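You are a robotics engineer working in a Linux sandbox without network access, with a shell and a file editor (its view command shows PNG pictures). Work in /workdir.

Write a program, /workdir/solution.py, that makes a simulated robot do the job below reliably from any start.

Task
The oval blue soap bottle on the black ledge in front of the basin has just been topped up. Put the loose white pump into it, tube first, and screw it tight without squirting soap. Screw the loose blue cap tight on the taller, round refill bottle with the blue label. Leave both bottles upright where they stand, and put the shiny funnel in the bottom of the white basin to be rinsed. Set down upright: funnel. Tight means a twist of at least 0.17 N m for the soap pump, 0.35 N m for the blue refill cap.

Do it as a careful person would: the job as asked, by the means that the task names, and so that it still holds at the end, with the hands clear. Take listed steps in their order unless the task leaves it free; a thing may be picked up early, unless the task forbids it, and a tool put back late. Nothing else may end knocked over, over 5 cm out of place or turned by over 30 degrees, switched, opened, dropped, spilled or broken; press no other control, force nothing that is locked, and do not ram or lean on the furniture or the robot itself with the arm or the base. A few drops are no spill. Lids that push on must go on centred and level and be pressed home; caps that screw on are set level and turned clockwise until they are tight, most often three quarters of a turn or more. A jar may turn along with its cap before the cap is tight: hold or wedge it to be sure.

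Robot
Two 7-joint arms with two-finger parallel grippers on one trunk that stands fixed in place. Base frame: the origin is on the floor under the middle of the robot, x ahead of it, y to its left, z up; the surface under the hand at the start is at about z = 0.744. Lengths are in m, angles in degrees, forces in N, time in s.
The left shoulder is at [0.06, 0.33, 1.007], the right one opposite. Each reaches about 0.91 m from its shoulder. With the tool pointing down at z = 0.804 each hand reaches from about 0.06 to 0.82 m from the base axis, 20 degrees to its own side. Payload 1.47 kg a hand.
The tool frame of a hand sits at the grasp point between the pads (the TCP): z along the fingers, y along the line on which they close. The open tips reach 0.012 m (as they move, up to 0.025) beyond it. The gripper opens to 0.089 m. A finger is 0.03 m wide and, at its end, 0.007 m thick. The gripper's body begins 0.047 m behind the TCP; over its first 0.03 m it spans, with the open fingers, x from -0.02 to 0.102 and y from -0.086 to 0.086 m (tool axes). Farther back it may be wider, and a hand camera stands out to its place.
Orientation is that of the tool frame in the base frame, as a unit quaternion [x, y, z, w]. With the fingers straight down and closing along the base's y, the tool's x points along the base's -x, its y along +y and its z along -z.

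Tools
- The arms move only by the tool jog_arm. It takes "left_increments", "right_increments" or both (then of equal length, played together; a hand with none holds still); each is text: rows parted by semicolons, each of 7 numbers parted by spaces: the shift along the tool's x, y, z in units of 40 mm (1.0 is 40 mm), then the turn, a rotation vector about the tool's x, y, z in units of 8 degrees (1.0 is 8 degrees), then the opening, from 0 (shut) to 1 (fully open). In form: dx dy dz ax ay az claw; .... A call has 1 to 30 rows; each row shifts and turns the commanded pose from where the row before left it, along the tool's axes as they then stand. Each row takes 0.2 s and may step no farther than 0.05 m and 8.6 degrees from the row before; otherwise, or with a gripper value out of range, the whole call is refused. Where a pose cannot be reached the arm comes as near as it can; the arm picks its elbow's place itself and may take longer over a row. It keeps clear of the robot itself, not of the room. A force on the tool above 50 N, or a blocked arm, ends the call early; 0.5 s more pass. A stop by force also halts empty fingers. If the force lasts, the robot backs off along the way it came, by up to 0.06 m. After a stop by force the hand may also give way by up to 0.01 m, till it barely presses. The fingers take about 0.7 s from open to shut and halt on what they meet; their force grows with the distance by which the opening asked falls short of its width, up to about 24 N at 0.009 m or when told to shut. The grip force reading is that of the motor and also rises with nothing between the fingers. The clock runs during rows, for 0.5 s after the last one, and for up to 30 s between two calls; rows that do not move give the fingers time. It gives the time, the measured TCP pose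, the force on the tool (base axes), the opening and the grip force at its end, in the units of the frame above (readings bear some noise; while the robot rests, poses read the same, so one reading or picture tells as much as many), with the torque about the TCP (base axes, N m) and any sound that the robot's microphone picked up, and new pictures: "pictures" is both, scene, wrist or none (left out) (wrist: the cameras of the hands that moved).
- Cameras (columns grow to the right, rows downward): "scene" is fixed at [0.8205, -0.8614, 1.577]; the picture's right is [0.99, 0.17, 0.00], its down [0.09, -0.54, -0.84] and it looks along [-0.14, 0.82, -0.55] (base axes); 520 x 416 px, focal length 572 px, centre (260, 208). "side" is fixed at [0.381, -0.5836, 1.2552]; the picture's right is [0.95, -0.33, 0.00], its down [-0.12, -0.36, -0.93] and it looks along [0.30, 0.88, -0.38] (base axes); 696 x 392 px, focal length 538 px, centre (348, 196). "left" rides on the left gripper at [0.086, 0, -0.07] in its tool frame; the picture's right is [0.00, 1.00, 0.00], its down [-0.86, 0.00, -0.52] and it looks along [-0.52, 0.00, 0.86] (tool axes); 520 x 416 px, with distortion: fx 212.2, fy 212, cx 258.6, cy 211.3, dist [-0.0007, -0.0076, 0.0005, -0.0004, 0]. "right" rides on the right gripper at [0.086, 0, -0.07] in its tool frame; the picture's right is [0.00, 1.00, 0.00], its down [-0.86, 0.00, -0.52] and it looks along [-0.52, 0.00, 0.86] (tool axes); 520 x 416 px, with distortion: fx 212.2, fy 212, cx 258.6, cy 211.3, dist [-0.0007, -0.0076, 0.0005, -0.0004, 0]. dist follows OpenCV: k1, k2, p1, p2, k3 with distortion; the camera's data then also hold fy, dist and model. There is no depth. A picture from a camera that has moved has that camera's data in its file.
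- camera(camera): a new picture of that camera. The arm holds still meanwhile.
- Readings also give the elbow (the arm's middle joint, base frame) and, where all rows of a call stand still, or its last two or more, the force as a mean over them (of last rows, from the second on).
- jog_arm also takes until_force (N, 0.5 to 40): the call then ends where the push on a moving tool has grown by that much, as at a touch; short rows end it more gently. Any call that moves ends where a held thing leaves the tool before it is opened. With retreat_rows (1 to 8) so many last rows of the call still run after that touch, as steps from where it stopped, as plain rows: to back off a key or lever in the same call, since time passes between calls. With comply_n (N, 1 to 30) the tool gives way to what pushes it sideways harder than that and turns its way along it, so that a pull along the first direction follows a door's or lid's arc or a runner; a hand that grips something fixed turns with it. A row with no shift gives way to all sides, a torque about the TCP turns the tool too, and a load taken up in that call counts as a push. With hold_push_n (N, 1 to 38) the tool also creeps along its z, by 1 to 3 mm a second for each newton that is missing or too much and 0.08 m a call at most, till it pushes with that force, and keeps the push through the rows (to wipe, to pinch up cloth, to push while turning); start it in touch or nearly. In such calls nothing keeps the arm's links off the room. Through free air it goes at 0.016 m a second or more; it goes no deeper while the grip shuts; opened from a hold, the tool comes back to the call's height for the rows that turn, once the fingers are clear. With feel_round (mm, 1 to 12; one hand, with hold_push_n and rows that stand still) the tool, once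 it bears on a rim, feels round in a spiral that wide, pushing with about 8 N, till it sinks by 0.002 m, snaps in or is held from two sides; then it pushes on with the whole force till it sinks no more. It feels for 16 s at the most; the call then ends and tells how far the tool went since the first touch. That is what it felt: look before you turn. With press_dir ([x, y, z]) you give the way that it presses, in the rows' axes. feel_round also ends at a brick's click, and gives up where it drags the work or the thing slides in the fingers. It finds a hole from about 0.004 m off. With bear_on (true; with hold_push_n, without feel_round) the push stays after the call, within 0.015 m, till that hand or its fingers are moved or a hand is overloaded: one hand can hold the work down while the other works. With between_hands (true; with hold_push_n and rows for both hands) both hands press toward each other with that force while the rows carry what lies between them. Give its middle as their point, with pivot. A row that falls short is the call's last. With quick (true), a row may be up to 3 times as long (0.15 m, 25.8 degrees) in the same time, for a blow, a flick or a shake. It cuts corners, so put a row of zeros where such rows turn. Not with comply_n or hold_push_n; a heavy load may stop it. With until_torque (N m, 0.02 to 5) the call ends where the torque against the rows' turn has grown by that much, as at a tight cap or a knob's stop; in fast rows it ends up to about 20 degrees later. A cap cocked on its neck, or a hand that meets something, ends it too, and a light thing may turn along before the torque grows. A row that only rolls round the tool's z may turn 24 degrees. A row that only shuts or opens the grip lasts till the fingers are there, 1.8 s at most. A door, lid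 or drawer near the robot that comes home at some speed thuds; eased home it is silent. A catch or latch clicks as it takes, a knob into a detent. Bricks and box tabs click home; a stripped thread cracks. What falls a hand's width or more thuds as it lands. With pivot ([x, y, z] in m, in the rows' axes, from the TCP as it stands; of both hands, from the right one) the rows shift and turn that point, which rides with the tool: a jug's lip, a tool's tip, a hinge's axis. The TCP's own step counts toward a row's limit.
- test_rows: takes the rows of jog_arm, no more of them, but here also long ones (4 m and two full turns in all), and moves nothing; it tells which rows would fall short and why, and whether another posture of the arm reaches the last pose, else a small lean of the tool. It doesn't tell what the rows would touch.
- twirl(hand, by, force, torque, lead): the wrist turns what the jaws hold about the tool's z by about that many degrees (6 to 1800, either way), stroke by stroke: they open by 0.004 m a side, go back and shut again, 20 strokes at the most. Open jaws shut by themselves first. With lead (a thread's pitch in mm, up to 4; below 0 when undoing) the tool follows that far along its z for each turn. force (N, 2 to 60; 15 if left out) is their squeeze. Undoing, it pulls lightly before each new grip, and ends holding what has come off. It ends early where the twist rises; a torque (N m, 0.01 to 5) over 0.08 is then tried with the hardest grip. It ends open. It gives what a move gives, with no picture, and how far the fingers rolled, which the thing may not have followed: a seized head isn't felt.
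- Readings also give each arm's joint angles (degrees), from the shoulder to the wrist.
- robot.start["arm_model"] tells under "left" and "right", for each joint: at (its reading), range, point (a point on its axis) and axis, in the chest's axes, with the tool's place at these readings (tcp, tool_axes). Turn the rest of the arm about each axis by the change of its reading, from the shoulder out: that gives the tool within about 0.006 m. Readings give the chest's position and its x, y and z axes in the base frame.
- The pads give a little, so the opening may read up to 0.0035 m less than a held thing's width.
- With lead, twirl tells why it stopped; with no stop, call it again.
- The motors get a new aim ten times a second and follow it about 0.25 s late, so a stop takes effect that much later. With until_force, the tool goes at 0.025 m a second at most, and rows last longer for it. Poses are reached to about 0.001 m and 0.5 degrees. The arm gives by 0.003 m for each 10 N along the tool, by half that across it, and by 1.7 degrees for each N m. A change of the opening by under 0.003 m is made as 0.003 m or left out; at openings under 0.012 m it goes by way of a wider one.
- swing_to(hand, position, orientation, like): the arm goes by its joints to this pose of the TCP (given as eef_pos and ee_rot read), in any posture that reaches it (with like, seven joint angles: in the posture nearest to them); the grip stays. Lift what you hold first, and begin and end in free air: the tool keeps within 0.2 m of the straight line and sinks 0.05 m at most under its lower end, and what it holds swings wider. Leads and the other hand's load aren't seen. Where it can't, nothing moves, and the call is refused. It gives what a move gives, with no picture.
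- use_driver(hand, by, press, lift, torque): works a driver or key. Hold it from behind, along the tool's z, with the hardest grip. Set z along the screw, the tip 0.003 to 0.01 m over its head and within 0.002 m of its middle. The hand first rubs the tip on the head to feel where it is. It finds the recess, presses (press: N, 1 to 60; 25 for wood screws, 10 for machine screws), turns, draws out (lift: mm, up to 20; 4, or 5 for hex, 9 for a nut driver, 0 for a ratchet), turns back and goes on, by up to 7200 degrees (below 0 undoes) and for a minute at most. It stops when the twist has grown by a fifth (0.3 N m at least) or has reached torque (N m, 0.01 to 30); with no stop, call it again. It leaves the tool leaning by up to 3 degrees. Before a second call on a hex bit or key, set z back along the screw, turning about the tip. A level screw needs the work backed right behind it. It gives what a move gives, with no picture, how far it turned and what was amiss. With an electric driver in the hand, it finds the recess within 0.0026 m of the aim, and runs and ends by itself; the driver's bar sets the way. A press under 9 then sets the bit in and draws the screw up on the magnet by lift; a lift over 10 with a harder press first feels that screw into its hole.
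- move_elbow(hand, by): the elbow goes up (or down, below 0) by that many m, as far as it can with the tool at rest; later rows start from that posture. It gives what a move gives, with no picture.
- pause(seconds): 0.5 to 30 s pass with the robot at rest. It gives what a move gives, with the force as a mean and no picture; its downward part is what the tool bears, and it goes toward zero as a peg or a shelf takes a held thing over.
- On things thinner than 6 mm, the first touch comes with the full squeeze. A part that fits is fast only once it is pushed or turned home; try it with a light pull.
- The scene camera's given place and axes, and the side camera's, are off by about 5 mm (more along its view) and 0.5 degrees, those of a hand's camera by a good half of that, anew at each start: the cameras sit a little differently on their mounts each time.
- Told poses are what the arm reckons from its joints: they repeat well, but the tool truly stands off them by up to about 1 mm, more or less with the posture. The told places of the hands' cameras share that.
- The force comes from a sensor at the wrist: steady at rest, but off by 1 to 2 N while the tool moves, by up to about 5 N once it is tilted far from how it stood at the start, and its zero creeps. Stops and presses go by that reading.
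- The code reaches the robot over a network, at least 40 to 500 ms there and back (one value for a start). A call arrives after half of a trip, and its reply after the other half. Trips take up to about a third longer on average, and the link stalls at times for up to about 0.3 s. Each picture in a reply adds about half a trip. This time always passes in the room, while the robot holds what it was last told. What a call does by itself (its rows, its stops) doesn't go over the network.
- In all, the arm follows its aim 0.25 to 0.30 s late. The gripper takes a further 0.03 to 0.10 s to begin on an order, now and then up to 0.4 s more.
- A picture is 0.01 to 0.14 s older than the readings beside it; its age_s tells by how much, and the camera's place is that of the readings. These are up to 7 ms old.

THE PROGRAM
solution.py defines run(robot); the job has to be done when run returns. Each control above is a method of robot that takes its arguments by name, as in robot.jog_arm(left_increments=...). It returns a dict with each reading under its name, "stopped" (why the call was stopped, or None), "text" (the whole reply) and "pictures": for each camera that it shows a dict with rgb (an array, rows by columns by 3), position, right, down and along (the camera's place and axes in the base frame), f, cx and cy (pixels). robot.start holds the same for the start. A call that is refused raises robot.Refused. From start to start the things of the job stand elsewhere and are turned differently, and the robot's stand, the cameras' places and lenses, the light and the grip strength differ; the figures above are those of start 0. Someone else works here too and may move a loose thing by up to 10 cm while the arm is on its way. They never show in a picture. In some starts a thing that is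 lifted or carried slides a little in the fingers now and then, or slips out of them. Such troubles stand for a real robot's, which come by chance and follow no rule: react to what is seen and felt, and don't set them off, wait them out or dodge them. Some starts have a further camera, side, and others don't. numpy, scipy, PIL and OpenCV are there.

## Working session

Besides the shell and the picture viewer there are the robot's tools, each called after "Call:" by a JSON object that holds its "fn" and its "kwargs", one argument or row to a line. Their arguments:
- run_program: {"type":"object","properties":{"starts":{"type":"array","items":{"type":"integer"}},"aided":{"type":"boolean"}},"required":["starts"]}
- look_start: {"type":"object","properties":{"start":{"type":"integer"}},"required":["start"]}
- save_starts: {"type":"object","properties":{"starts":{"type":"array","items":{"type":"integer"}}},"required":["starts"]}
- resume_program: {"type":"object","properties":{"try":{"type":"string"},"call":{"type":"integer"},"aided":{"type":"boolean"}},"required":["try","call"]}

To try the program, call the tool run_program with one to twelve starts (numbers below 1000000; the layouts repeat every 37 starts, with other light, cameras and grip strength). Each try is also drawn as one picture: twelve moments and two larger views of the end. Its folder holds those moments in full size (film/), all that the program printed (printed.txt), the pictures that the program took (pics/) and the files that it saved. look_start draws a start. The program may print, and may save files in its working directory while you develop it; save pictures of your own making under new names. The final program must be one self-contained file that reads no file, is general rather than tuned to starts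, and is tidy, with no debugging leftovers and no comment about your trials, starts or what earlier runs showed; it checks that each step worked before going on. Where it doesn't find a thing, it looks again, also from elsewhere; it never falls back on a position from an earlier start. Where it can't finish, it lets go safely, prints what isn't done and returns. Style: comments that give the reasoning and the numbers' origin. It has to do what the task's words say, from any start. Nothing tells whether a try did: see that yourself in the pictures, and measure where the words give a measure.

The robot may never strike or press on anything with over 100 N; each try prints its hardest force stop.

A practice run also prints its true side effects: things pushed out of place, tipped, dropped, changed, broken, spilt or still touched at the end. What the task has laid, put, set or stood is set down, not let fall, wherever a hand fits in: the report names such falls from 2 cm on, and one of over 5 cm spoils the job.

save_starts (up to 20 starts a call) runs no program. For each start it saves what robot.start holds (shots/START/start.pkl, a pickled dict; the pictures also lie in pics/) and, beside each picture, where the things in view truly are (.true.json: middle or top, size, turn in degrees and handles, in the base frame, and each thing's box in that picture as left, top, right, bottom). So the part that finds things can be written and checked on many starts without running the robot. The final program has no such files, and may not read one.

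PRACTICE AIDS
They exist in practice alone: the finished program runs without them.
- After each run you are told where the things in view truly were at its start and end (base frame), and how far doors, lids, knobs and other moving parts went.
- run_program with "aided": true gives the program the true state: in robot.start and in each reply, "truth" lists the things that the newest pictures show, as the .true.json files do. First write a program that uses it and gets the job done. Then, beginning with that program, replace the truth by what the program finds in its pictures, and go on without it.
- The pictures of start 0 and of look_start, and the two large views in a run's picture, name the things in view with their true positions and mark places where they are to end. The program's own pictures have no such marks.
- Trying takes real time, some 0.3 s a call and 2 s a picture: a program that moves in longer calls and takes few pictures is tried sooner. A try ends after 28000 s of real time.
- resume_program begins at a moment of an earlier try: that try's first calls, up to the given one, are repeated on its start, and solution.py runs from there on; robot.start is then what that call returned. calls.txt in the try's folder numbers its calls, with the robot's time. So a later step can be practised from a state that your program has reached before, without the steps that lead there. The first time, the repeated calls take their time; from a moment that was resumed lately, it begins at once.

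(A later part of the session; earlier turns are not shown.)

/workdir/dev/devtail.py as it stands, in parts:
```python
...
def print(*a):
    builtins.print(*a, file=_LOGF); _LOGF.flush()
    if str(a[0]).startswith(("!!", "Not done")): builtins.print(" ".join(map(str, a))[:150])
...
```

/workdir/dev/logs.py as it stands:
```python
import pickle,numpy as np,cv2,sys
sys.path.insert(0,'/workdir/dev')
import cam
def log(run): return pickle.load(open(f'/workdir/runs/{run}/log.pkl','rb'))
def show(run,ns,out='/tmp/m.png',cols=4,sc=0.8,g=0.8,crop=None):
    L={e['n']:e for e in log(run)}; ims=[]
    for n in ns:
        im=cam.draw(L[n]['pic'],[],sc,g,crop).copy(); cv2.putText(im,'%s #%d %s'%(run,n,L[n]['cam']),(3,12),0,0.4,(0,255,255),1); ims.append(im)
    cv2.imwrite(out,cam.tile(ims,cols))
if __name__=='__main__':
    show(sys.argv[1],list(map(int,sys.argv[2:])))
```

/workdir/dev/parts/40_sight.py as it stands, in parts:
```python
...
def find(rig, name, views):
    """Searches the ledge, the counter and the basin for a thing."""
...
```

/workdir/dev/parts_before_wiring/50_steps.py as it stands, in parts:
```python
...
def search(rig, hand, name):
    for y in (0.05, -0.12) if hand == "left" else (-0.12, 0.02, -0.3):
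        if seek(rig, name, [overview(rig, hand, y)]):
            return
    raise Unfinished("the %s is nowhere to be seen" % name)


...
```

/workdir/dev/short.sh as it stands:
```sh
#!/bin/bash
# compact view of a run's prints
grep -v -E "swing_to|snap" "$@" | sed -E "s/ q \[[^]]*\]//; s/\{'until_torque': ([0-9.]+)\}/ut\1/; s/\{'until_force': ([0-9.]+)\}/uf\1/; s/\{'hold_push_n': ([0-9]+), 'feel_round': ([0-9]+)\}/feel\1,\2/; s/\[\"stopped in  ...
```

Call:
{"fn": "run_program", "kwargs": {
  "starts": [37,38,41,43,44,45,47,48,49,50,51,52],
  "aided": true
}}

```text
start 37: the program ran to its end; ended at 510 s after 283 calls; force stops 0; side effects: none; picture: runs/028_start37/film.png
truly, at the start (base frame, m): blue soap bottle middle [0.666, 0.157, 0.805], turned -96.0 degrees; soap refill bottle middle [0.656, -0.031, 0.83], turned 98.0 degrees; funnel middle [0.718, 0.34, 0.783], turned -15.0 degrees; basin top [0.916, 0.17, 0.78], turned -90.0 degrees; blue refill cap middle [0.65, 0.24, 0.753], turned -90.0 degrees; soap pump head middle [0.654, 0.039, 0.755], slid to -0.0 (shut 0.0, open 0.011); soap pump middle [0.688, 0.115, 0.758], turned -19.0 degrees
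truly, at the end (base frame, m): blue soap bottle middle [0.668, 0.158, 0.805], turned -95.0 degrees; soap refill bottle middle [0.656, -0.032, 0.83], turned 99.0 degrees; funnel middle [0.889, 0.236, 0.82], turned -75.0 degrees; basin top [0.916, 0.17, 0.78], turned -90.0 degrees
truly, parts that move: soap pump head slides from 0 (shut) to 11 (open) mm: -0 at the start, -0 to -0 on the way, -0 at the end; spare pump head slides from 0 (shut) to 11 (open) mm: -0 at the start, -0 to -0 on the way, -0 at the end; tap knob turns from 0 (shut) to 90 (open) degrees: 0 at the start, 0 to 0 on the way, 0 at the end

start 38: the program ran to its end; ended at 411 s after 231 calls; force stops 0; side effects: none; picture: runs/028_start38/film.png
truly, at the start (base frame, m): blue soap bottle middle [0.566, 0.207, 0.805], turned -96.0 degrees; soap refill bottle middle [0.569, 0.032, 0.83], turned -165.0 degrees; funnel middle [0.593, 0.433, 0.783], turned 72.0 degrees; basin top [0.816, 0.22, 0.78], turned -90.0 degrees; blue refill cap middle [0.55, 0.29, 0.753], turned -90.0 degrees; soap pump head middle [0.554, 0.09, 0.755], slid to -0.0 (shut 0.0, open 0.011); soap pump middle [0.588, 0.165, 0.758], turned -19.0 degrees
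truly, at the end (base frame, m): blue soap bottle middle [0.567, 0.208, 0.805], turned -96.0 degrees; soap refill bottle middle [0.569, 0.032, 0.83], turned -165.0 degrees; funnel middle [0.793, 0.29, 0.82], turned -32.0 degrees; basin top [0.816, 0.22, 0.78], turned -90.0 degrees; spare pump head middle [0.572, -0.401, 0.895], slid to -0.0 (shut 0.0, open 0.011); soap pump head middle [0.566, 0.216, 0.895], slid to -0.0 (shut 0.0, open 0.011); spare pump middle [0.58, -0.4, 0.813], turned -82.0 degrees; soap pump middle [0.567, 0.208, 0.813], turned -172.0 degrees
truly, parts that move: soap pump head slides from 0 (shut) to 11 (open) mm: -0 at the start, -0 to -0 on the way, -0 at the end; spare pump head slides from 0 (shut) to 11 (open) mm: -0 at the start, -0 to -0 on the way, -0 at the end; tap knob turns from 0 (shut) to 90 (open) degrees: 0 at the start, 0 to 0 on the way, 0 at the end
!! #188 rinse_funnel the funnel is not where it was

start 41: the program ran to its end; ended at 391 s after 227 calls; force stops 0; side effects: none; picture: runs/028_start41/film.png
truly, at the start (base frame, m): blue soap bottle middle [0.516, 0.207, 0.805], turned -96.0 degrees; soap refill bottle middle [0.524, -0.01, 0.83], turned 169.0 degrees; funnel middle [0.519, 0.434, 0.783], turned 41.0 degrees; basin top [0.766, 0.22, 0.78], turned -90.0 degrees; soap pump head middle [0.504, 0.089, 0.755], slid to -0.0 (shut 0.0, open 0.011); blue refill cap middle [0.5, 0.29, 0.753], turned -90.0 degrees; soap pump middle [0.538, 0.165, 0.758], turned -19.0 degrees; tap knob middle [0.869, 0.216, 1.034], turned to 0.0 degrees (shut 0.0, open 90.0)
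truly, at the end (base frame, m): blue soap bottle middle [0.517, 0.205, 0.805], turned -97.0 degrees; soap refill bottle middle [0.524, -0.01, 0.83], turned 169.0 degrees; funnel middle [0.75, 0.148, 0.82], turned 7.0 degrees; basin top [0.766, 0.22, 0.78], turned -90.0 degrees; spare pump head middle [0.521, -0.401, 0.895], slid to -0.0 (shut 0.0, open 0.011); soap pump head middle [0.514, 0.213, 0.895], slid to -0.0 (shut 0.0, open 0.011); spare pump middle [0.53, -0.4, 0.813], turned -82.0 degrees; soap pump middle [0.517, 0.205, 0.813], turned -161.0 degrees; blue refill cap middle [0.524, -0.01, 0.91], turned -171.0 degrees; clear spare bottle middle [0.53, -0.4, 0.805], turned -82.0 degrees
truly, parts that move: soap pump head slides from 0 (shut) to 11 (open) mm: -0 at the start, -0 to -0 on the way, -0 at the end; tap knob turns from 0 (shut) to 90 (open) degrees: 0 at the start, 0 to 0 on the way, 0 at the end; spare pump head slides from 0 (shut) to 11 (open) mm: -0 at the start, -0 to -0 on the way, -0 at the end

start 43: the program ran to its end; ended at 515 s after 314 calls; force stops 0; side effects: none; picture: runs/028_start43/film.png
truly, at the start (base frame, m): blue soap bottle middle [0.666, 0.157, 0.805], turned -96.0 degrees; soap refill bottle middle [0.681, -0.016, 0.83], turned -98.0 degrees; funnel middle [0.666, 0.4, 0.783], turned -157.0 degrees; basin top [0.916, 0.17, 0.78], turned -90.0 degrees
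truly, at the end (base frame, m): blue soap bottle middle [0.667, 0.158, 0.805], turned -96.0 degrees; soap refill bottle middle [0.68, -0.014, 0.83], turned -97.0 degrees; funnel middle [0.889, 0.249, 0.821], turned 102.0 degrees; basin top [0.916, 0.17, 0.78], turned -90.0 degrees
truly, parts that move: spare pump head slides from 0 (shut) to 11 (open) mm: -0 at the start, -0 to -0 on the way, -0 at the end; tap knob turns from 0 (shut) to 90 (open) degrees: 0 at the start, 0 to 0 on the way, 0 at the end; soap pump head slides from 0 (shut) to 11 (open) mm: -0 at the start, -0 to -0 on the way, -0 at the end

start 44: the program ran to its end; ended at 364 s after 208 calls; force stops 0; side effects: none; picture: runs/028_start44/film.png
truly, at the start (base frame, m): blue soap bottle middle [0.516, 0.207, 0.805], turned -96.0 degrees; soap refill bottle middle [0.507, -0.034, 0.83], turned -54.0 degrees; funnel middle [0.507, 0.43, 0.783], turned 43.0 degrees; basin top [0.766, 0.22, 0.78], turned -90.0 degrees; soap pump head middle [0.504, 0.089, 0.755], slid to -0.0 (shut 0.0, open 0.011); soap pump middle [0.538, 0.165, 0.758], turned -19.0 degrees; spare pump head middle [0.521, -0.401, 0.895], slid to -0.0 (shut 0.0, open 0.011); blue refill cap middle [0.5, 0.29, 0.753], turned -90.0 degrees
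truly, at the end (base frame, m): blue soap bottle middle [0.519, 0.207, 0.805], turned -92.0 degrees; soap refill bottle middle [0.504, -0.036, 0.83], turned -59.0 degrees; funnel middle [0.743, 0.147, 0.82], turned -1.0 degrees; basin top [0.766, 0.22, 0.78], turned -90.0 degrees; spare pump head middle [0.521, -0.401, 0.895], slid to -0.0 (shut 0.0, open 0.011); spare pump middle [0.53, -0.4, 0.813], turned -82.0 degrees; blue refill cap middle [0.504, -0.036, 0.91], turned -134.0 degrees; soap pump middle [0.519, 0.207, 0.813], turned -155.0 degrees; clear spare bottle middle [0.53, -0.4, 0.805], turned -82.0 degrees
truly, parts that move: soap pump head slides from 0 (shut) to 11 (open) mm: -0 at the start, -0 to -0 on the way, -0 at the end; spare pump head slides from 0 (shut) to 11 (open) mm: -0 at the start, -0 to -0 on the way, -0 at the end; tap knob turns from 0 (shut) to 90 (open) degrees: 0 at the start, 0 to 0 on the way, 0 at the end

start 45: the program ran to its end; ended at 402 s after 213 calls; force stops 0; side effects: none; picture: runs/028_start45/film.png
truly, at the start (base frame, m): blue soap bottle middle [0.516, 0.207, 0.805], turned -96.0 degrees; soap refill bottle middle [0.536, 0.019, 0.83], turned -118.0 degrees; funnel middle [0.55, 0.382, 0.783], turned 91.0 degrees; basin top [0.766, 0.22, 0.78], turned -90.0 degrees; soap pump head middle [0.504, 0.089, 0.755], slid to -0.0 (shut 0.0, open 0.011); soap pump middle [0.538, 0.165, 0.758], turned -19.0 degrees; blue refill cap middle [0.5, 0.29, 0.753], turned -90.0 degrees
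truly, at the end (base frame, m): blue soap bottle middle [0.519, 0.207, 0.805], turned -96.0 degrees; soap refill bottle middle [0.536, 0.02, 0.83], turned -118.0 degrees; funnel middle [0.604, 0.416, 0.783], turned 90.0 degrees; basin top [0.766, 0.22, 0.78], turned -90.0 degrees; spare pump head middle [0.521, -0.401, 0.895], slid to -0.0 (shut 0.0, open 0.011); soap pump head middle [0.516, 0.216, 0.895], slid to -0.0 (shut 0.0, open 0.011); spare pump middle [0.53, -0.4, 0.813], turned -82.0 degrees; soap pump middle [0.519, 0.207, 0.813], turned -167.0 degrees; clear spare bottle middle [0.53, -0.4, 0.805], turned -82.0 degrees; blue refill cap middle [0.536, 0.02, 0.91], turned -109.0 degrees
truly, parts that move: soap pump head slides from 0 (shut) to 11 (open) mm: -0 at the start, -0 to -0 on the way, -0 at the end; spare pump head slides from 0 (shut) to 11 (open) mm: -0 at the start, -0 to -0 on the way, -0 at the end; tap knob turns from 0 (shut) to 90 (open) degrees: 0 at the start, 0 to 0 on the way, 0 at the end
!! #184 rinse_funnel the funnel is not where it was
!! #207 rinse_funnel the left arm finds no free way
!! #208 rinse_funnel the left arm finds no free way
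!! #209 rinse_funnel the left arm finds no free way
!! #210 rinse_funnel the left arm finds no free way
Not done: putting the funnel into the basin, since the left arm finds no free way.

start 47: the program ran to its end; ended at 388 s after 197 calls; force stops 0; side effects: none; picture: runs/028_start47/film.png
truly, at the start (base frame, m): blue soap bottle middle [0.516, 0.207, 0.805], turned -96.0 degrees; soap refill bottle middle [0.532, -0.031, 0.83], turned -68.0 degrees; funnel middle [0.535, 0.429, 0.783], turned 111.0 degrees; basin top [0.766, 0.22, 0.78], turned -90.0 degrees; blue refill cap middle [0.5, 0.29, 0.753], turned -90.0 degrees; soap pump head middle [0.504, 0.089, 0.755], slid to -0.0 (shut 0.0, open 0.011); soap pump middle [0.538, 0.165, 0.758], turned -19.0 degrees; spare pump head middle [0.521, -0.401, 0.895], slid to -0.0 (shut 0.0, open 0.011); spare pump middle [0.53, -0.4, 0.813], turned -82.0 degrees
truly, at the end (base frame, m): blue soap bottle middle [0.518, 0.206, 0.805], turned -95.0 degrees; soap refill bottle middle [0.532, -0.031, 0.83], turned -69.0 degrees; funnel middle [0.737, 0.152, 0.82], turned 82.0 degrees; basin top [0.766, 0.22, 0.78], turned -90.0 degrees; spare pump head middle [0.521, -0.401, 0.895], slid to -0.0 (shut 0.0, open 0.011); soap pump head middle [0.513, 0.213, 0.895], slid to -0.0 (shut 0.0, open 0.011); spare pump middle [0.53, -0.4, 0.813], turned -82.0 degrees; blue refill cap middle [0.532, -0.031, 0.91], turned -112.0 degrees; soap pump middle [0.518, 0.206, 0.813], turned -146.0 degrees; clear spare bottle middle [0.53, -0.4, 0.805], turned -82.0 degrees
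truly, parts that move: soap pump head slides from 0 (shut) to 11 (open) mm: -0 at the start, -0 to -0 on the way, -0 at the end; spare pump head slides from 0 (shut) to 11 (open) mm: -0 at the start, -0 to -0 on the way, -0 at the end; tap knob turns from 0 (shut) to 90 (open) degrees: 0 at the start, 0 to 0 on the way, 0 at the end

start 48: the program ran to its end; ended at 359 s after 204 calls; force stops 0; side effects: none; picture: runs/028_start48/film.png
truly, at the start (base frame, m): blue soap bottle middle [0.516, 0.207, 0.805], turned -96.0 degrees; soap refill bottle middle [0.51, -0.02, 0.83], turned -180.0 degrees; funnel middle [0.508, 0.425, 0.783], turned -131.0 degrees; basin top [0.766, 0.22, 0.78], turned -90.0 degrees; soap pump head middle [0.504, 0.09, 0.755], slid to -0.0 (shut 0.0, open 0.011); soap pump middle [0.538, 0.165, 0.758], turned -19.0 degrees; blue refill cap middle [0.5, 0.29, 0.753], turned -90.0 degrees; spare pump head middle [0.522, -0.401, 0.895], slid to -0.0 (shut 0.0, open 0.011); spare pump middle [0.53, -0.4, 0.813], turned -82.0 degrees
truly, at the end (base frame, m): blue soap bottle middle [0.517, 0.206, 0.805], turned -95.0 degrees; soap refill bottle middle [0.51, -0.02, 0.83], turned -180.0 degrees; funnel middle [0.736, 0.15, 0.82], turned 152.0 degrees; basin top [0.766, 0.22, 0.78], turned -90.0 degrees; spare pump head middle [0.522, -0.401, 0.895], slid to -0.0 (shut 0.0, open 0.011); soap pump head middle [0.515, 0.215, 0.895], slid to -0.0 (shut 0.0, open 0.011); spare pump middle [0.53, -0.4, 0.813], turned -82.0 degrees; blue refill cap middle [0.51, -0.02, 0.91], turned -126.0 degrees; soap pump middle [0.517, 0.206, 0.813], turned -167.0 degrees; clear spare bottle middle [0.53, -0.4, 0.805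], turned -82.0 degrees
truly, parts that move: soap pump head slides from 0 (shut) to 11 (open) mm: -0 at the start, -0 to -0 on the way, -0 at the end; spare pump head slides from 0 (shut) to 11 (open) mm: -0 at the start, -0 to -0 on the way, -0 at the end; tap knob turns from 0 (shut) to 90 (open) degrees: 0 at the start, 0 to 0 on the way, 0 at the end

start 49: the program ran to its end; ended at 477 s after 263 calls; force stops 0; side effects: none; picture: runs/028_start49/film.png
truly, at the start (base frame, m): blue soap bottle middle [0.666, 0.157, 0.805], turned -96.0 degrees; soap refill bottle middle [0.675, -0.077, 0.83], turned 61.0 degrees; funnel middle [0.681, 0.398, 0.783], turned -36.0 degrees; basin top [0.916, 0.17, 0.78], turned -90.0 degrees; soap pump head middle [0.654, 0.039, 0.755], slid to -0.0 (shut 0.0, open 0.011); blue refill cap middle [0.65, 0.24, 0.753], turned -90.0 degrees
truly, at the end (base frame, m): blue soap bottle middle [0.666, 0.157, 0.805], turned -92.0 degrees; soap refill bottle middle [0.674, -0.077, 0.83], turned 61.0 degrees; funnel middle [0.889, 0.239, 0.82], turned -126.0 degrees; basin top [0.916, 0.17, 0.78], turned -90.0 degrees
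truly, parts that move: soap pump head slides from 0 (shut) to 11 (open) mm: -0 at the start, -0 to -0 on the way, -0 at the end; spare pump head slides from 0 (shut) to 11 (open) mm: -0 at the start, -0 to -0 on the way, -0 at the end; tap knob turns from 0 (shut) to 90 (open) degrees: 0 at the start, 0 to 0 on the way, 0 at the end

start 50: the program ran to its end; ended at 440 s after 235 calls; force stops 0; side effects: none; picture: runs/028_start50/film.png
truly, at the start (base frame, m): blue soap bottle middle [0.666, 0.157, 0.805], turned -96.0 degrees; soap refill bottle middle [0.682, -0.067, 0.83], turned -173.0 degrees; funnel middle [0.672, 0.362, 0.783], turned -73.0 degrees; basin top [0.916, 0.17, 0.78], turned -90.0 degrees; blue refill cap middle [0.65, 0.24, 0.753], turned -90.0 degrees; soap pump middle [0.688, 0.115, 0.758], turned -19.0 degrees
truly, at the end (base frame, m): blue soap bottle middle [0.67, 0.156, 0.805], turned -96.0 degrees; soap refill bottle middle [0.681, -0.067, 0.83], turned -172.0 degrees; funnel middle [0.883, 0.238, 0.82], turned -135.0 degrees; basin top [0.916, 0.17, 0.78], turned -90.0 degrees
truly, parts that move: spare pump head slides from 0 (shut) to 11 (open) mm: -0 at the start, -0 to -0 on the way, -0 at the end; tap knob turns from 0 (shut) to 90 (open) degrees: 0 at the start, 0 to 0 on the way, 0 at the end; soap pump head slides from 0 (shut) to 11 (open) mm: -0 at the start, -0 to -0 on the way, -0 at the end

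start 51: the program ran to its end; ended at 472 s after 245 calls; force stops 0; side effects: none; picture: runs/028_start51/film.png
truly, at the start (base frame, m): blue soap bottle middle [0.516, 0.257, 0.805], turned -96.0 degrees; soap refill bottle middle [0.546, 0.03, 0.83], turned 161.0 degrees; funnel middle [0.504, 0.449, 0.783], turned -36.0 degrees; basin top [0.766, 0.27, 0.78], turned -90.0 degrees; blue refill cap middle [0.5, 0.34, 0.753], turned -90.0 degrees; soap pump head middle [0.504, 0.139, 0.755], slid to -0.0 (shut 0.0, open 0.011); soap pump middle [0.538, 0.215, 0.758], turned -19.0 degrees; spare pump head middle [0.521, -0.351, 0.895], slid to -0.0 (shut 0.0, open 0.011)
truly, at the end (base frame, m): blue soap bottle middle [0.519, 0.254, 0.805], turned -96.0 degrees; soap refill bottle middle [0.546, 0.029, 0.83], turned 162.0 degrees; funnel middle [0.74, 0.338, 0.82], turned -52.0 degrees; basin top [0.766, 0.27, 0.78], turned -90.0 degrees; spare pump head middle [0.521, -0.351, 0.895], slid to -0.0 (shut 0.0, open 0.011); soap pump head middle [0.514, 0.261, 0.895], slid to -0.0 (shut 0.0, open 0.011); spare pump middle [0.53, -0.35, 0.813], turned -82.0 degrees; soap pump middle [0.519, 0.254, 0.813], turned -150.0 degrees; clear spare bottle middle [0.53, -0.35, 0.805], turned -82.0 degrees; blue refill cap middle [0.546, 0.029, 0.91], turned -155.0 degrees
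truly, parts that move: soap pump head slides from 0 (shut) to 11 (open) mm: -0 at the start, -0 to -0 on the way, -0 at the end; spare pump head slides from 0 (shut) to 11 (open) mm: -0 at the start, -0 to -0 on the way, -0 at the end; tap knob turns from 0 (shut) to 90 (open) degrees: 0 at the start, 0 to 0 on the way, 0 at the end
!! #114 close_soap the left arm finds no free way

start 52: the program ran to its end; ended at 469 s after 249 calls; force stops 0; side effects: none; picture: runs/028_start52/film.png
truly, at the start (base frame, m): blue soap bottle middle [0.566, 0.207, 0.805], turned -96.0 degrees; soap refill bottle middle [0.595, 0.01, 0.83], turned -146.0 degrees; funnel middle [0.619, 0.44, 0.783], turned -136.0 degrees; basin top [0.816, 0.22, 0.78], turned -90.0 degrees; soap pump head middle [0.554, 0.089, 0.755], slid to -0.0 (shut 0.0, open 0.011)
truly, at the end (base frame, m): blue soap bottle middle [0.567, 0.206, 0.805], turned -97.0 degrees; soap refill bottle middle [0.596, 0.01, 0.83], turned -146.0 degrees; funnel middle [0.788, 0.29, 0.82], turned -120.0 degrees; basin top [0.816, 0.22, 0.78], turned -90.0 degrees; spare pump head middle [0.571, -0.401, 0.895], slid to -0.0 (shut 0.0, open 0.011); soap pump head middle [0.564, 0.214, 0.895], slid to -0.0 (shut 0.0, open 0.011); spare pump middle [0.58, -0.4, 0.813], turned -82.0 degrees; soap pump middle [0.567, 0.206, 0.813], turned -159.0 degrees
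truly, parts that move: soap pump head slides from 0 (shut) to 11 (open) mm: -0 at the start, -0 to -0 on the way, -0 at the end; spare pump head slides from 0 (shut) to 11 (open) mm: -0 at the start, -0 to -0 on the way, -0 at the end; tap knob turns from 0 (shut) to 90 (open) degrees: 0 at the start, 0 to 0 on the way, 0 at the end
```

```bash
cd /workdir; python3 dev/summ.py runs/028* | grep -v "check_top pump weak" | cut -c1-200; W=160 dev/short.sh runs/028_start45/log.txt | sed -n '/== rinse_funnel/,$p' | head -30
```

```text
028_start37 pump:2 279 533/0.28 cap:30 110 240 370 455/0.49 Fmax 4 cpu 35.
028_start38 pump:5 270 440 533/0.24 cap:1 229 420 447/0.48 Fmax 6 cpu 27.
       confirm funnel weak 0.15/63
       !! #188 rinse_funnel the funnel is not where it was
028_start41 pump:2 279 459 531/0.24 cap:1 109 300 452/0.50 Fmax 6 cpu 30.
028_start43 pump:29 270 440 533/0.24 cap:1 89 209/0.16 328/0.10 441/0.50 Fmax 8 cpu 37.
       check_held pump err [ 2.3  0.  -2.7] 0.50/154
028_start44 pump:1 280 460 531/0.23 cap:1 189 380 471/0.51 Fmax 7 cpu 30.
028_start45 pump:3 270 450 533/0.24 cap:2 249 439/0.41 Fmax 5 cpu 41.
       confirm funnel weak 0.11/90
       !! #184 rinse_funnel the funnel is not where it was
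       !! #207 rinse_funnel the left arm finds no free way
       !! #208 rinse_funnel the left arm finds no free way
       !! #209 rinse_funnel the left arm finds no free way
       !! #210 rinse_funnel the left arm finds no free way
       Not done: putting the funnel into the basin, since the left arm finds no free way.
028_start47 pump:1 289 470 532/0.25 cap:1 220 410 451/0.48 Fmax 7 cpu 26.
028_start48 pump:1 269 449 531/0.24 cap:1 190 380 444/0.48 Fmax 9 cpu 30.
028_start49 pump:1 269 470 531/0.24 cap:12 109 189 269 349 429/0.07 447/0.53 Fmax 4 cpu 45.
028_start50 pump:6 250 460 533/0.24 cap:1 110 230 350 429/0.17 445/0.49 Fmax 5 cpu 42.
       check_held pump err [ 2.1 -0.9 -2. ] 0.55/158
       check_top pump err [ 2.9 -1.2  0.2] 0.41/307
028_start51 pump:1 289 390 534/0.27 cap:1 129 319 447/0.48 Fmax 4 cpu 36.
       !! #114 close_soap the left arm finds no free way
028_start52 pump:1 279 469 533/0.25 cap:16 79 269 443/0.50 Fmax 5 cpu 28.
== rinse_funnel cpu 23
== take left funnel cpu 26
#178 336.6 left [0.5351 0.02 0.9547] F [0.8 1.0 0.4] M [-0.14 0.12 0.0] w 0.0244 0.1 
#183 345.3 left [0.5389 0.3697 0.9025] F [0.6 0.8 0.8] M [-0.12 0.12 -0.01] w 0.0244 0.1 
 confirm funnel 0.11/90 
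!! #184 rinse_funnel the funnel is not where it was
== let_go cpu 27
== rinse_funnel cpu 27
#186 348.4 left [0.5391 0.3689 0.9619] F [0.3 0.7 0.1] M [-0.08 0.05 -0.02] w 0.0244 0.0 
#189 355.6 right [0.4967 -0.046 0.9691] F [0.2 0.9 -0.9] M [0.12 -0.03 -0.05] w 0.0888 0.1 
#197 369.1 left [0.4057 0.2816 1.0202] F [0.0 0.9 0.2] M [-0.06 0.02 -0.07] w 0.0244 0.0 
#206 382.9 right [0.4037 0.0929 1.0212] F [-0.3 0.5 -0.8] M [-0.06 -0.1 -0.05] w 0.0888 0.0 
 find funnel 0.69/151 0.33/167 0.33/167 0.33/167 0.34/80 0.69/151 0.33/167 0.21/136 [0.603 0.409 0.744] az -0 tilt 0.0 ERR [-1. -0.5 0. ] tilt 0 
== take left funnel cpu 31
!! #207 rinse_funnel the left arm finds no free way
== let_go cpu 31
== rinse_funnel cpu 31
== take left funnel cpu 34
!! #208 rinse_funnel the left arm finds no free way
== let_go cpu 35
== rinse_funnel cpu 35
== take left funnel cpu 38
!! #209 rinse_funnel the left arm finds no free way
== let_go cpu 38
== rinse_funnel cpu 38
== take left funnel cpu 41
!! #210 rinse_funnel the left arm finds no free way
== let_go cpu 42
Not done: putting the funnel into the basin since the left arm finds no free way.
cpu 41.741738989
```

```bash
cd /workdir && python3 dev/logs.py 028_start45 182 183 184 2>&1 | tail -1; grep -n "snap" runs/028_start45/log.txt | tail -12 | tr '\n' ' '
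```

```text
KeyError: 182
205:#154 snap left  206:#155 snap right  218:#163 snap left  219:#164 snap right  244:#184 snap left  247:#185 snap scene  262:#198 snap left  271:#207 snap right  275:#208 snap scene  280:#209 snap scene  285:#210 snap scene  290:#211 snap scene  
```

```bash
cd /workdir && cat > dev/pecks.py <<'E'
import sys,re,numpy as np
def num(s): return [float(x) for x in re.findall(r'-?\d+\.?\d*',s)]
for d in sorted(sys.argv[2:]):
    L=open(d+'/log.txt').read().split('\n'); sec=''; P=[]; notes=[]
    for l in L:
        if l.startswith('=='):
            if sec.startswith('seat') and len(P)>=int(sys.argv[1]):
                P=np.array(P); D=(P[:-1]-P[-1])*1000
                print(d[9:],sec.split()[2],len(P),'mean off',D[:,:2].mean(0).round(1),'nearest',np.sort(np.linalg.norm(D[:,:2],axis=1))[:5].round(1),'dz',D[:,2].min().round(1),D[:,2].max().round(1)); print('    ',' | '.join(notes))
            sec=l[3:]; P=[]; notes=[]
        elif sec.startswith('seat') and 'stopped in row' in l and 'until_force' in l: P.append(num(re.search(r'\} (\[.*?\])',l).group(1)))
        elif sec.startswith('seat') and 'check_held' in l: notes.append('%d: '%len(P)+re.sub(r' +',' ',re.search(r'tilt [\d.]+',l).group(0)[5:]+l[l.find('ERR')+3:]))
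E
python3 dev/pecks.py 3 runs/028* | cut -c1-330
```

```text
start37 cap 30 mean off [ 0.9 -1.2] nearest [0.2 0.9 1.  1.1 1.3] dz 10.5 11.1
     0: 0.3 [-0.7 0.7 -0.3] tilt 0  | 0: 0.5 [-1.1 0.6 -0.7] tilt 0  | 14: 0.4 [-1.7 0.9 -0.7] tilt 0  | 28: 0.3 [-2. 0.2 -0.4] tilt 1  | 28: 0.5 [-1.2 0.6 -0.5] tilt 1  | 30: 1.0 [-1. 0.6 -0.8] tilt 0 
start38 pump 5 mean off [1.4 0.6] nearest [0.9 1.4 1.9 2.7] dz 9.4 9.5
     0: 0.4 [ 0.4 -0.3 0.4] tilt 1  | 0: 0.4 [-0.3 -0.5 0.5] tilt 1  | 5: 1.2 [ 0.5 0.3 -0. ] tilt 0 
start43 pump 29 mean off [-0.2  0.1] nearest [0.5 0.9 0.9 0.9 0.9] dz 8.1 9.2
     0: 0.8 [ 1.2 0.4 -2.3] tilt 1  | 0: 0.5 [ 0.8 0.4 -1.7] tilt 1  | 14: 0.2 [ 1.8 0.8 -1.8] tilt 1  | 28: 0.3 [ 1.3 0.5 -1.8] tilt 1  | 28: 0.6 [ 1.3 0.4 -1.7] tilt 1  | 29: 0.7 [ 2.3 0. -2.7] tilt 1 
start45 pump 3 mean off [0.2 0.8] nearest [0.9 1.1] dz 9.1 9.2
     0: 0.6 [-0.3 0.3 -0.5] tilt 0  | 0: 0.2 [-0.5 0.3 -0.6] tilt 1  | 3: 0.4 [ 0.4 0.5 -1. ] tilt 1 
start49 cap 12 mean off [-0.7 -2.6] nearest [1.3 1.5 2.1 2.7 2.8] dz 10.7 11.2
     0: 0.6 [1.4 1.1 0.4] tilt 3  | 0: 0.8 [ 0.1 1.8 -0.6] tilt 2  | 12: 1.4 [-0.5 1.1 -0.5] tilt 0 
start50 pump 6 mean off [-1.7  0.8] nearest [0.9 1.5 2.4 2.5 2.8] dz 8.4 8.9
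     0: 0.2 [ 1.5 -0.8 -0.8] tilt 2  | 0: 0.6 [ 2.1 -0.9 -2. ] tilt 2  | 6: 1.0 [ 2.3 -0.6 -1.3] tilt 1 
start52 cap 16 mean off [-0.1 -0.8] nearest [0.6 0.7 0.9 1.  1.3] dz 10.8 11.3
     0: 0.3 [ 1.1 -0.9 0.6] tilt 0  | 0: 1.1 [ 0.9 -0.1 0.6] tilt 1  | 14: 0.9 [ 0.9 -0.3 0.3] tilt 1  | 14: 0.9 [ 1.1 -0.5 0.5] tilt 1  | 16: 0.8 [ 0.8 -0.4 0. ] tilt 0 
```

```bash
cd /workdir; wc -l dev/parts/*.py; cat dev/parts/10_kin.py dev/parts/20_room.py dev/parts/25_shapes.py
```

```text
  142 dev/parts/10_kin.py
   57 dev/parts/20_room.py
   50 dev/parts/25_shapes.py
  257 dev/parts/30_rig.py
  117 dev/parts/35_view.py
  113 dev/parts/40_sight.py
  377 dev/parts/50_steps.py
   28 dev/parts/60_run.py
 1141 total
import copy
import math

import cv2
import numpy as np
from scipy import ndimage, optimize
from scipy.spatial.distance import cdist
from scipy.spatial.transform import Rotation

UP = np.array([0.0, 0.0, 1.0])
OTHER = {"left": "right", "right": "left"}
LEDGE_Z = 0.744
OPEN = 0.0889


def unit(v):
    return np.asarray(v, float) / np.linalg.norm(v)


def heading(degrees):
    return np.array([math.cos(math.radians(degrees)), math.sin(math.radians(degrees)), 0.0])


def azimuth(v):
    return math.degrees(math.atan2(v[1], v[0]))


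def tilt(T):
    return math.degrees(math.acos(min(1, T[2, 2])))


def turn(axis, degrees):
    return Rotation.from_rotvec(unit(axis) * math.radians(degrees)).as_matrix()


def pose(position, axes=np.eye(3)):
    T = np.eye(4)
    T[:3, :3], T[:3, 3] = axes, position
    return T


def place(T, points):
    return np.asarray(points) @ T[:3, :3].T + T[:3, 3]


def shifted(T, by):
    return pose(T[:3, 3] + by, T[:3, :3])


def backed(T, by):
    return shifted(T, -by * T[:3, 2])


def about(centre, degrees):
    R = turn(UP, degrees)
    return pose(centre - R @ centre, R)


def tool_axes(facing, lean):
    """lean 0: fingers down, camera toward azimuth `facing`; lean 90: fingers point that way, camera on top."""
    x = heading(facing)
    down = np.column_stack([x, np.cross(-UP, x), -UP])
    return down @ turn([0, 1, 0], lean)


def distance(A, B):
    """How far a point near the fingers may move between two poses."""
    return np.linalg.norm(A[:3, 3] - B[:3, 3]) + 0.03 * np.abs(A - B)[:3, :3].max()


def between(A, B, step, degrees):
    spin = Rotation.from_matrix(A[:3, :3].T @ B[:3, :3]).as_rotvec()
    way = B[:3, 3] - A[:3, 3]
    n = max(1, math.ceil(np.linalg.norm(way) / step), math.ceil(math.degrees(np.linalg.norm(spin)) / degrees))
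    return [pose(A[:3, 3] + way * i / n, A[:3, :3] @ Rotation.from_rotvec(spin * i / n).as_matrix())
            for i in range(1, n + 1)]


def tip_reach(opening):
    swing = 0.0355 - (OPEN - opening) / 2
    return math.sqrt(0.055 ** 2 - swing ** 2) - 0.030


def hand_balls(opening):
    y, z = opening / 2, tip_reach(opening)
    half = [(x, y + 0.004, z - back, 0.004) for x in (-0.011, 0.011) for back in (0.006, 0.018)]
    half += [(0, y + 0.009, z - 0.033, 0.013), (0, y + 0.012, z - 0.046, 0.014), (0, y + 0.026, z - 0.061, 0.016),
             (0, 0.03, -0.068, 0.023), (0, 0.024, -0.095, 0.034), (0, 0.018, -0.13, 0.04), (-0.043, 0.009, -0.096, 0.02)]
    middle = [(0, 0, -0.069, 0.023), (0.086, 0, -0.078, 0.02), (0.056, 0, -0.106, 0.013),
              (0, 0, -0.17, 0.048), (0, 0, -0.21, 0.052), (0, 0, -0.25, 0.06)]
    return np.array(half + [(x, -y, z, r) for x, y, z, r in half] + middle)


class Arm:
    def __init__(self, start, hand):
        model = start["arm_model"][hand]
        chest = pose(start["chest position"], np.array(start["chest axes"]).T)
        self.zero = np.radians(model["at"])
        self.low, self.high = np.radians(model["range"]).T
        self.points = place(chest, model["point"])
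        self.axes = np.array([unit(chest[:3, :3] @ a) for a in model["axis"]])
        self.tool = chest @ pose(model["tcp"], Rotation.from_matrix(np.array(model["tool_axes"]).T).as_matrix())
        self.cross = np.array([np.cross(np.eye(3), a) for a in self.axes])

    def forward(self, Q):
        angle = (Q - self.zero)[..., None, None]
        turns = np.eye(3) + np.sin(angle) * self.cross + (1 - np.cos(angle)) * (self.cross @ self.cross)
        R, t = np.tile(np.eye(3), (len(Q), 1, 1)), np.zeros((len(Q), 3))
        points, axes = [], []
        for j in range(7):
            points.append(R @ self.points[j] + t)
            axes.append(R @ self.axes[j])
            R = R @ turns[:, j]
            t = points[-1] - R @ self.points[j]
        return R @ self.tool[:3, 3] + t, R @ self.tool[:3, :3], np.stack(points, 1), np.stack(axes, 1)

    def solve(self, Q, T, rounds):
        for i in range(rounds + 1):
            tcp, R, points, axes = self.forward(Q)
            miss = np.c_[T[:3, 3] - tcp, 0.25 * Rotation.from_matrix(T[:3, :3] @ R.transpose(0, 2, 1)).as_rotvec()]
            J = np.concatenate([np.cross(axes, tcp[:, None] - points), 0.25 * axes], 2)
            JJ = J.transpose(0, 2, 1) @ J
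            if i == rounds:
                return Q, np.sqrt(np.abs(np.linalg.eigvalsh(JJ)[:, 0])) * (np.linalg.norm(miss, axis=1) < 0.001)
            step = (J @ np.linalg.solve(JJ + 1e-4 * np.eye(6), miss[..., None]))[..., 0]
            step /= np.maximum(1, np.abs(step).max(1, keepdims=True) / 0.5)
            Q = np.clip(Q + step, self.low, self.high)

    def balls(self, Q, carried):
        tcp, R, points, axes = self.forward(Q)
        shoulder, top, elbow, wrist = points[:, 1], points[:, 2], points[:, 3], points[:, 4]
        along = axes[:, 4] * np.sign(np.sum(axes[:, 4] * (wrist - elbow), 1, keepdims=True))
        links = [(shoulder - 0.14 * UP, 0.07), (shoulder, 0.07), (shoulder - 0.08 * axes[:, 1], 0.06),
                 (0.65 * shoulder + 0.35 * top - 0.06 * axes[:, 1], 0.065), (0.35 * shoulder + 0.65 * top, 0.065),
                 (elbow - 0.02 * axes[:, 3], 0.065), (elbow + 0.085 * axes[:, 3], 0.06),
                 (0.65 * elbow + 0.35 * (wrist - 0.22 * along) + 0.075 * axes[:, 3], 0.06),
                 (wrist - 0.25 * along + 0.03 * axes[:, 3], 0.06), (wrist - 0.18 * along, 0.055),
                 (wrist - 0.12 * along - 0.01 * axes[:, 5], 0.06), (wrist - 0.06 * along - 0.04 * axes[:, 5], 0.055),
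                 (wrist - 0.055 * axes[:, 5], 0.055), (wrist, 0.06)]
        centres = np.concatenate([np.stack([centre for centre, _ in links], 1),
                                  tcp[:, None] + carried[:, :3] @ R.transpose(0, 2, 1)], 1)
        return centres, np.r_[[radius + 0.006 for _, radius in links], carried[:, 3]]


class Unfinished(Exception):
    """A step did not work out; the text says why."""


def box_distance(P, low, high):
    q = np.maximum(np.array(low) - P, P - np.array(high))
    return np.linalg.norm(np.maximum(q, 0), axis=-1) + np.minimum(q.max(-1), 0)


def rim_distance(P):
    return box_distance(P[..., :2], (-0.065, -0.13), (0.065, 0.13)) - 0.11


RIM_Z, BASIN_Z = 0.874, 0.78
LEDGE_X, COUNTER_Y, WALL_Y = -0.307, -0.262, 0.275
TOPS = [((LEDGE_X, -1.2, 0), (0.3, 0.3, LEDGE_Z)), ((-0.72, -1.2, 0), (0.3, COUNTER_Y, LEDGE_Z))]
FIXTURES = [((-0.72, WALL_Y, 0), (0.3, 0.4, 2.5)),  # side wall
            ((-0.735, WALL_Y - 0.005, 0), (-0.69, 0.4, 2.5)),  # door frame at its end
            ((0.24, -1.2, 0), (0.4, 0.4, 2.5)),  # back wall
            ((-0.29, 0.225, 1.2), (0.06, 0.3, 1.36)),  # towel hook
            ((0.08, -0.03, 0.98), (0.3, 0.03, 1.1)),  # tap
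            ((-0.30, -1.2, 0), (0.3, -0.55, 1.0))]  # toiletries on the counter
CLUTTER = [((LEDGE_X, -0.5, 0), (-0.17, WALL_Y, 0.92))]
OWN_STAND = [((-0.3, -0.45, 0), (0.175, 0.45, 0.745)), ((-0.15, -0.03, 0), (-0.08, 0.03, 2.0)),
             ((-0.15, -0.09, 1.45), (0.06, 0.09, 2.0)), ((-0.5, -1.0, 0), (-0.2, 1.0, 2.0))]


def room_clearance(room, centres, radii, boxes=FIXTURES):
    P = place(np.linalg.inv(room), centres)
    out, z = rim_distance(P), P[..., 2]
    bowl = np.stack([out + 0.2 * np.maximum(0, RIM_Z - 0.03 - z), z], -1)
    solid = [box_distance(P, *box) for box in boxes] + [box_distance(centres, *box) for box in OWN_STAND]
    solid.append(box_distance(bowl, (-0.015, 0), (0, RIM_Z)))
    level = [box_distance(P, *box) for box in TOPS] + [box_distance(bowl, (-1, 0), (-0.01, BASIN_Z))]
    return np.minimum(np.min(solid, 0) - radii, 5 * (np.min(level, 0) - radii))


def ring(radius, z, r, n=8):
    return [(radius * math.cos(2 * math.pi * i / n), radius * math.sin(2 * math.pi * i / n), z, r) for i in range(n)]


BALLS = {
    "soap": np.array([(x, 0, z, 0.029) for x in (-0.013, 0.013) for z in (0.03, 0.05, 0.068)]
                     + [(0, 0, 0.086, 0.025), (0, 0, 0.11, 0.015)]),
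    "refill": np.array([(0, 0, z, 0.035) for z in (0.03, 0.05, 0.07, 0.09, 0.105, 0.118)] + [(0, 0, 0.16, 0.018)]),
    "cap": np.array(ring(0.009, 0.009, 0.008, 4)),
    "funnel": np.array(ring(0.03, 0.007, 0.006) + [(0, 0, 0.022, 0.021), (0, 0, 0.05, 0.007), (0, 0, 0.072, 0.006)]),
    "pump": np.array([(0, 0, 0, 0.0135), (0, 0, 0.02, 0.007), (0, 0, 0.036, 0.009), (0.018, 0, 0.037, 0.006),
                      (0.032, 0, 0.036, 0.006), (0, 0, -0.022, 0.007), (0, 0, -0.04, 0.004), (0, 0, -0.06, 0.003),
                      (-0.002, 0, -0.08, 0.003), (-0.005, 0, -0.106, 0.003)]),
}


def balls_of(name, T):
    return np.c_[place(T, BALLS[name][:, :3]), BALLS[name][:, 3]]


BRIGHT, DARK, BLUE, NAVY = (1, 0, 0.3, 0), (-1, 0, 0, 0), (0, 1.5, 0, 0), (0, 1.5, 0.3, 0)
MILKY, GLASS = (0.4, 0.5, 0.6, 0), (0, 1, 0.3, 0)
LILAC, CREAM, CLEAR = (0.25, 0, 0.5, 14), (0.35, 0, 0.55, -14), (0.5, 0, 0.6, 0)


def rings(profile, n=32, squareness=2):
    """Points round the z axis for rows (z, radius) or (z, half length, half width), in mm."""
    angles = np.linspace(0, 2 * np.pi, n, endpoint=False)
    x, y = np.array([np.cos(angles), np.sin(angles)]) / np.linalg.norm([np.cos(angles), np.sin(angles)], squareness, 0)
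    return np.concatenate([np.c_[row[1] * x, row[-1] * y, np.full(n, row[0])] for row in profile]) / 1000


def block(xs, ys, zs):
    return np.array([(x, y, z) for x in xs for y in ys for z in zs]) / 1000


def finger_shape(opening):
    """The blade, pad and rib of each finger, and the knuckles, links and body behind them."""
    tip = np.array([0, opening / 2, tip_reach(opening)])
    blade = [block((-13.8, 13.8), ys, zs) for ys, zs in (((0, 2.5), (-37.8, -2)), ((2.5, 7.5), (-40, -0.5)), ((2.5, 10.5), (-40, -18.5)))]
    joints = [block((-14, 17), (2.5, 15), (-62, -41)) + tip,
              np.r_[block((-14, 14), (8, 20), (-46,)) + tip, block((-14, 14), (8, 50), (-72,)) + tip * (1, 1, 0.6)]]
    return ([(part + tip) * (1, side, 1) for part in blade for side in (1, -1)],
            [part * (1, side, 1) for part in joints for side in (1, -1)] + [block((-37, 37), (-40, 40), (-80, -50.5))])


BOTTLE = {"pump": "soap", "cap": "refill"}
WIDTH = {"pump": 0.0285, "cap": 0.033, "funnel": 0.0105, "soap": 0.079, "refill": 0.0645}
GRIP_Z = {"pump": -0.006, "cap": 0.002, "funnel": 0.052}
SEAT_Z = {"pump": 0.8645, "cap": 0.9055}
BASIN = [(rings([(872, 175.5, 237), (840, 174, 235), (805, 171, 228), (770, 155, 215), (750, 125, 175)], 64, 4.1), BRIGHT),
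         (rings([(872, 175.5, 237)], 64, 4.1), BRIGHT), (rings([(780, 28)]), DARK)]
COLLAR = [(rings(profile), LILAC) for profile in ([(-8.5, 14.5), (7, 14.5), (8.5, 12.7)], [(8.5, 7.6), (14.5, 7.6)],
                                                  [(14.5, 3.7), (25.5, 3.7)], [(25.5, 6.3), (34.5, 6.3)])]
HEAD = [(block((6, 35.7), (-2, 2), (31.5, 35)), LILAC),
        (np.r_[rings([(35, 10.7), (40, 10.7), (41.5, 8.2)]), block((35.7,), (-4.1, 4.1), (34, 39))], LILAC)]
CHAMBER = [(rings([(-8.5, 6.1), (-24, 6.1), (-27, 3.6)]), LILAC), (rings([(-27, 3.6), (-42, 3.4)]), LILAC)]
TUBE = [rings([(z, 2.15)], 12) + (x / 1000, 0, 0) for x, z in ((0, -42), (-0.5, -65), (-2.5, -88), (-6, -109.5))]
SHAPES = {
    "soap": [(rings([(2, 31.5, 21.5), (8, 37.5, 27.5), (20, 39, 29.5), (35, 40, 29), (50, 38, 28.5), (64, 35.5, 25.5)], 32, 2.1), BLUE),
             (rings([(64, 36, 26), (80, 29.5, 22.5), (90, 24, 19.5), (100, 14.5, 13), (105, 11)]), GLASS),
             (rings([(105, 12), (121.5, 12)]), GLASS), (rings([(122.5, 12)]), BRIGHT)],
    "refill": [(rings([(-1, 32), (4, 34.3), (120, 33.1), (128, 30.7), (135, 28), (141, 24), (155, 13.2)]), MILKY),
               (rings([(155, 13), (171.5, 13)]), MILKY)],
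    "cap": [(rings([(0, 16.5), (16.5, 16.5), (18, 15)]), NAVY)],
    "funnel": [(rings([(1, 36), (4, 36), (42, 7)]), CREAM), (rings([(42, 5.2), (78.5, 3.8)]), CREAM)],
    "pump": COLLAR + HEAD + CHAMBER + [(np.r_[a, b], CLEAR) for a, b in zip(TUBE, TUBE[1:])],
}
```

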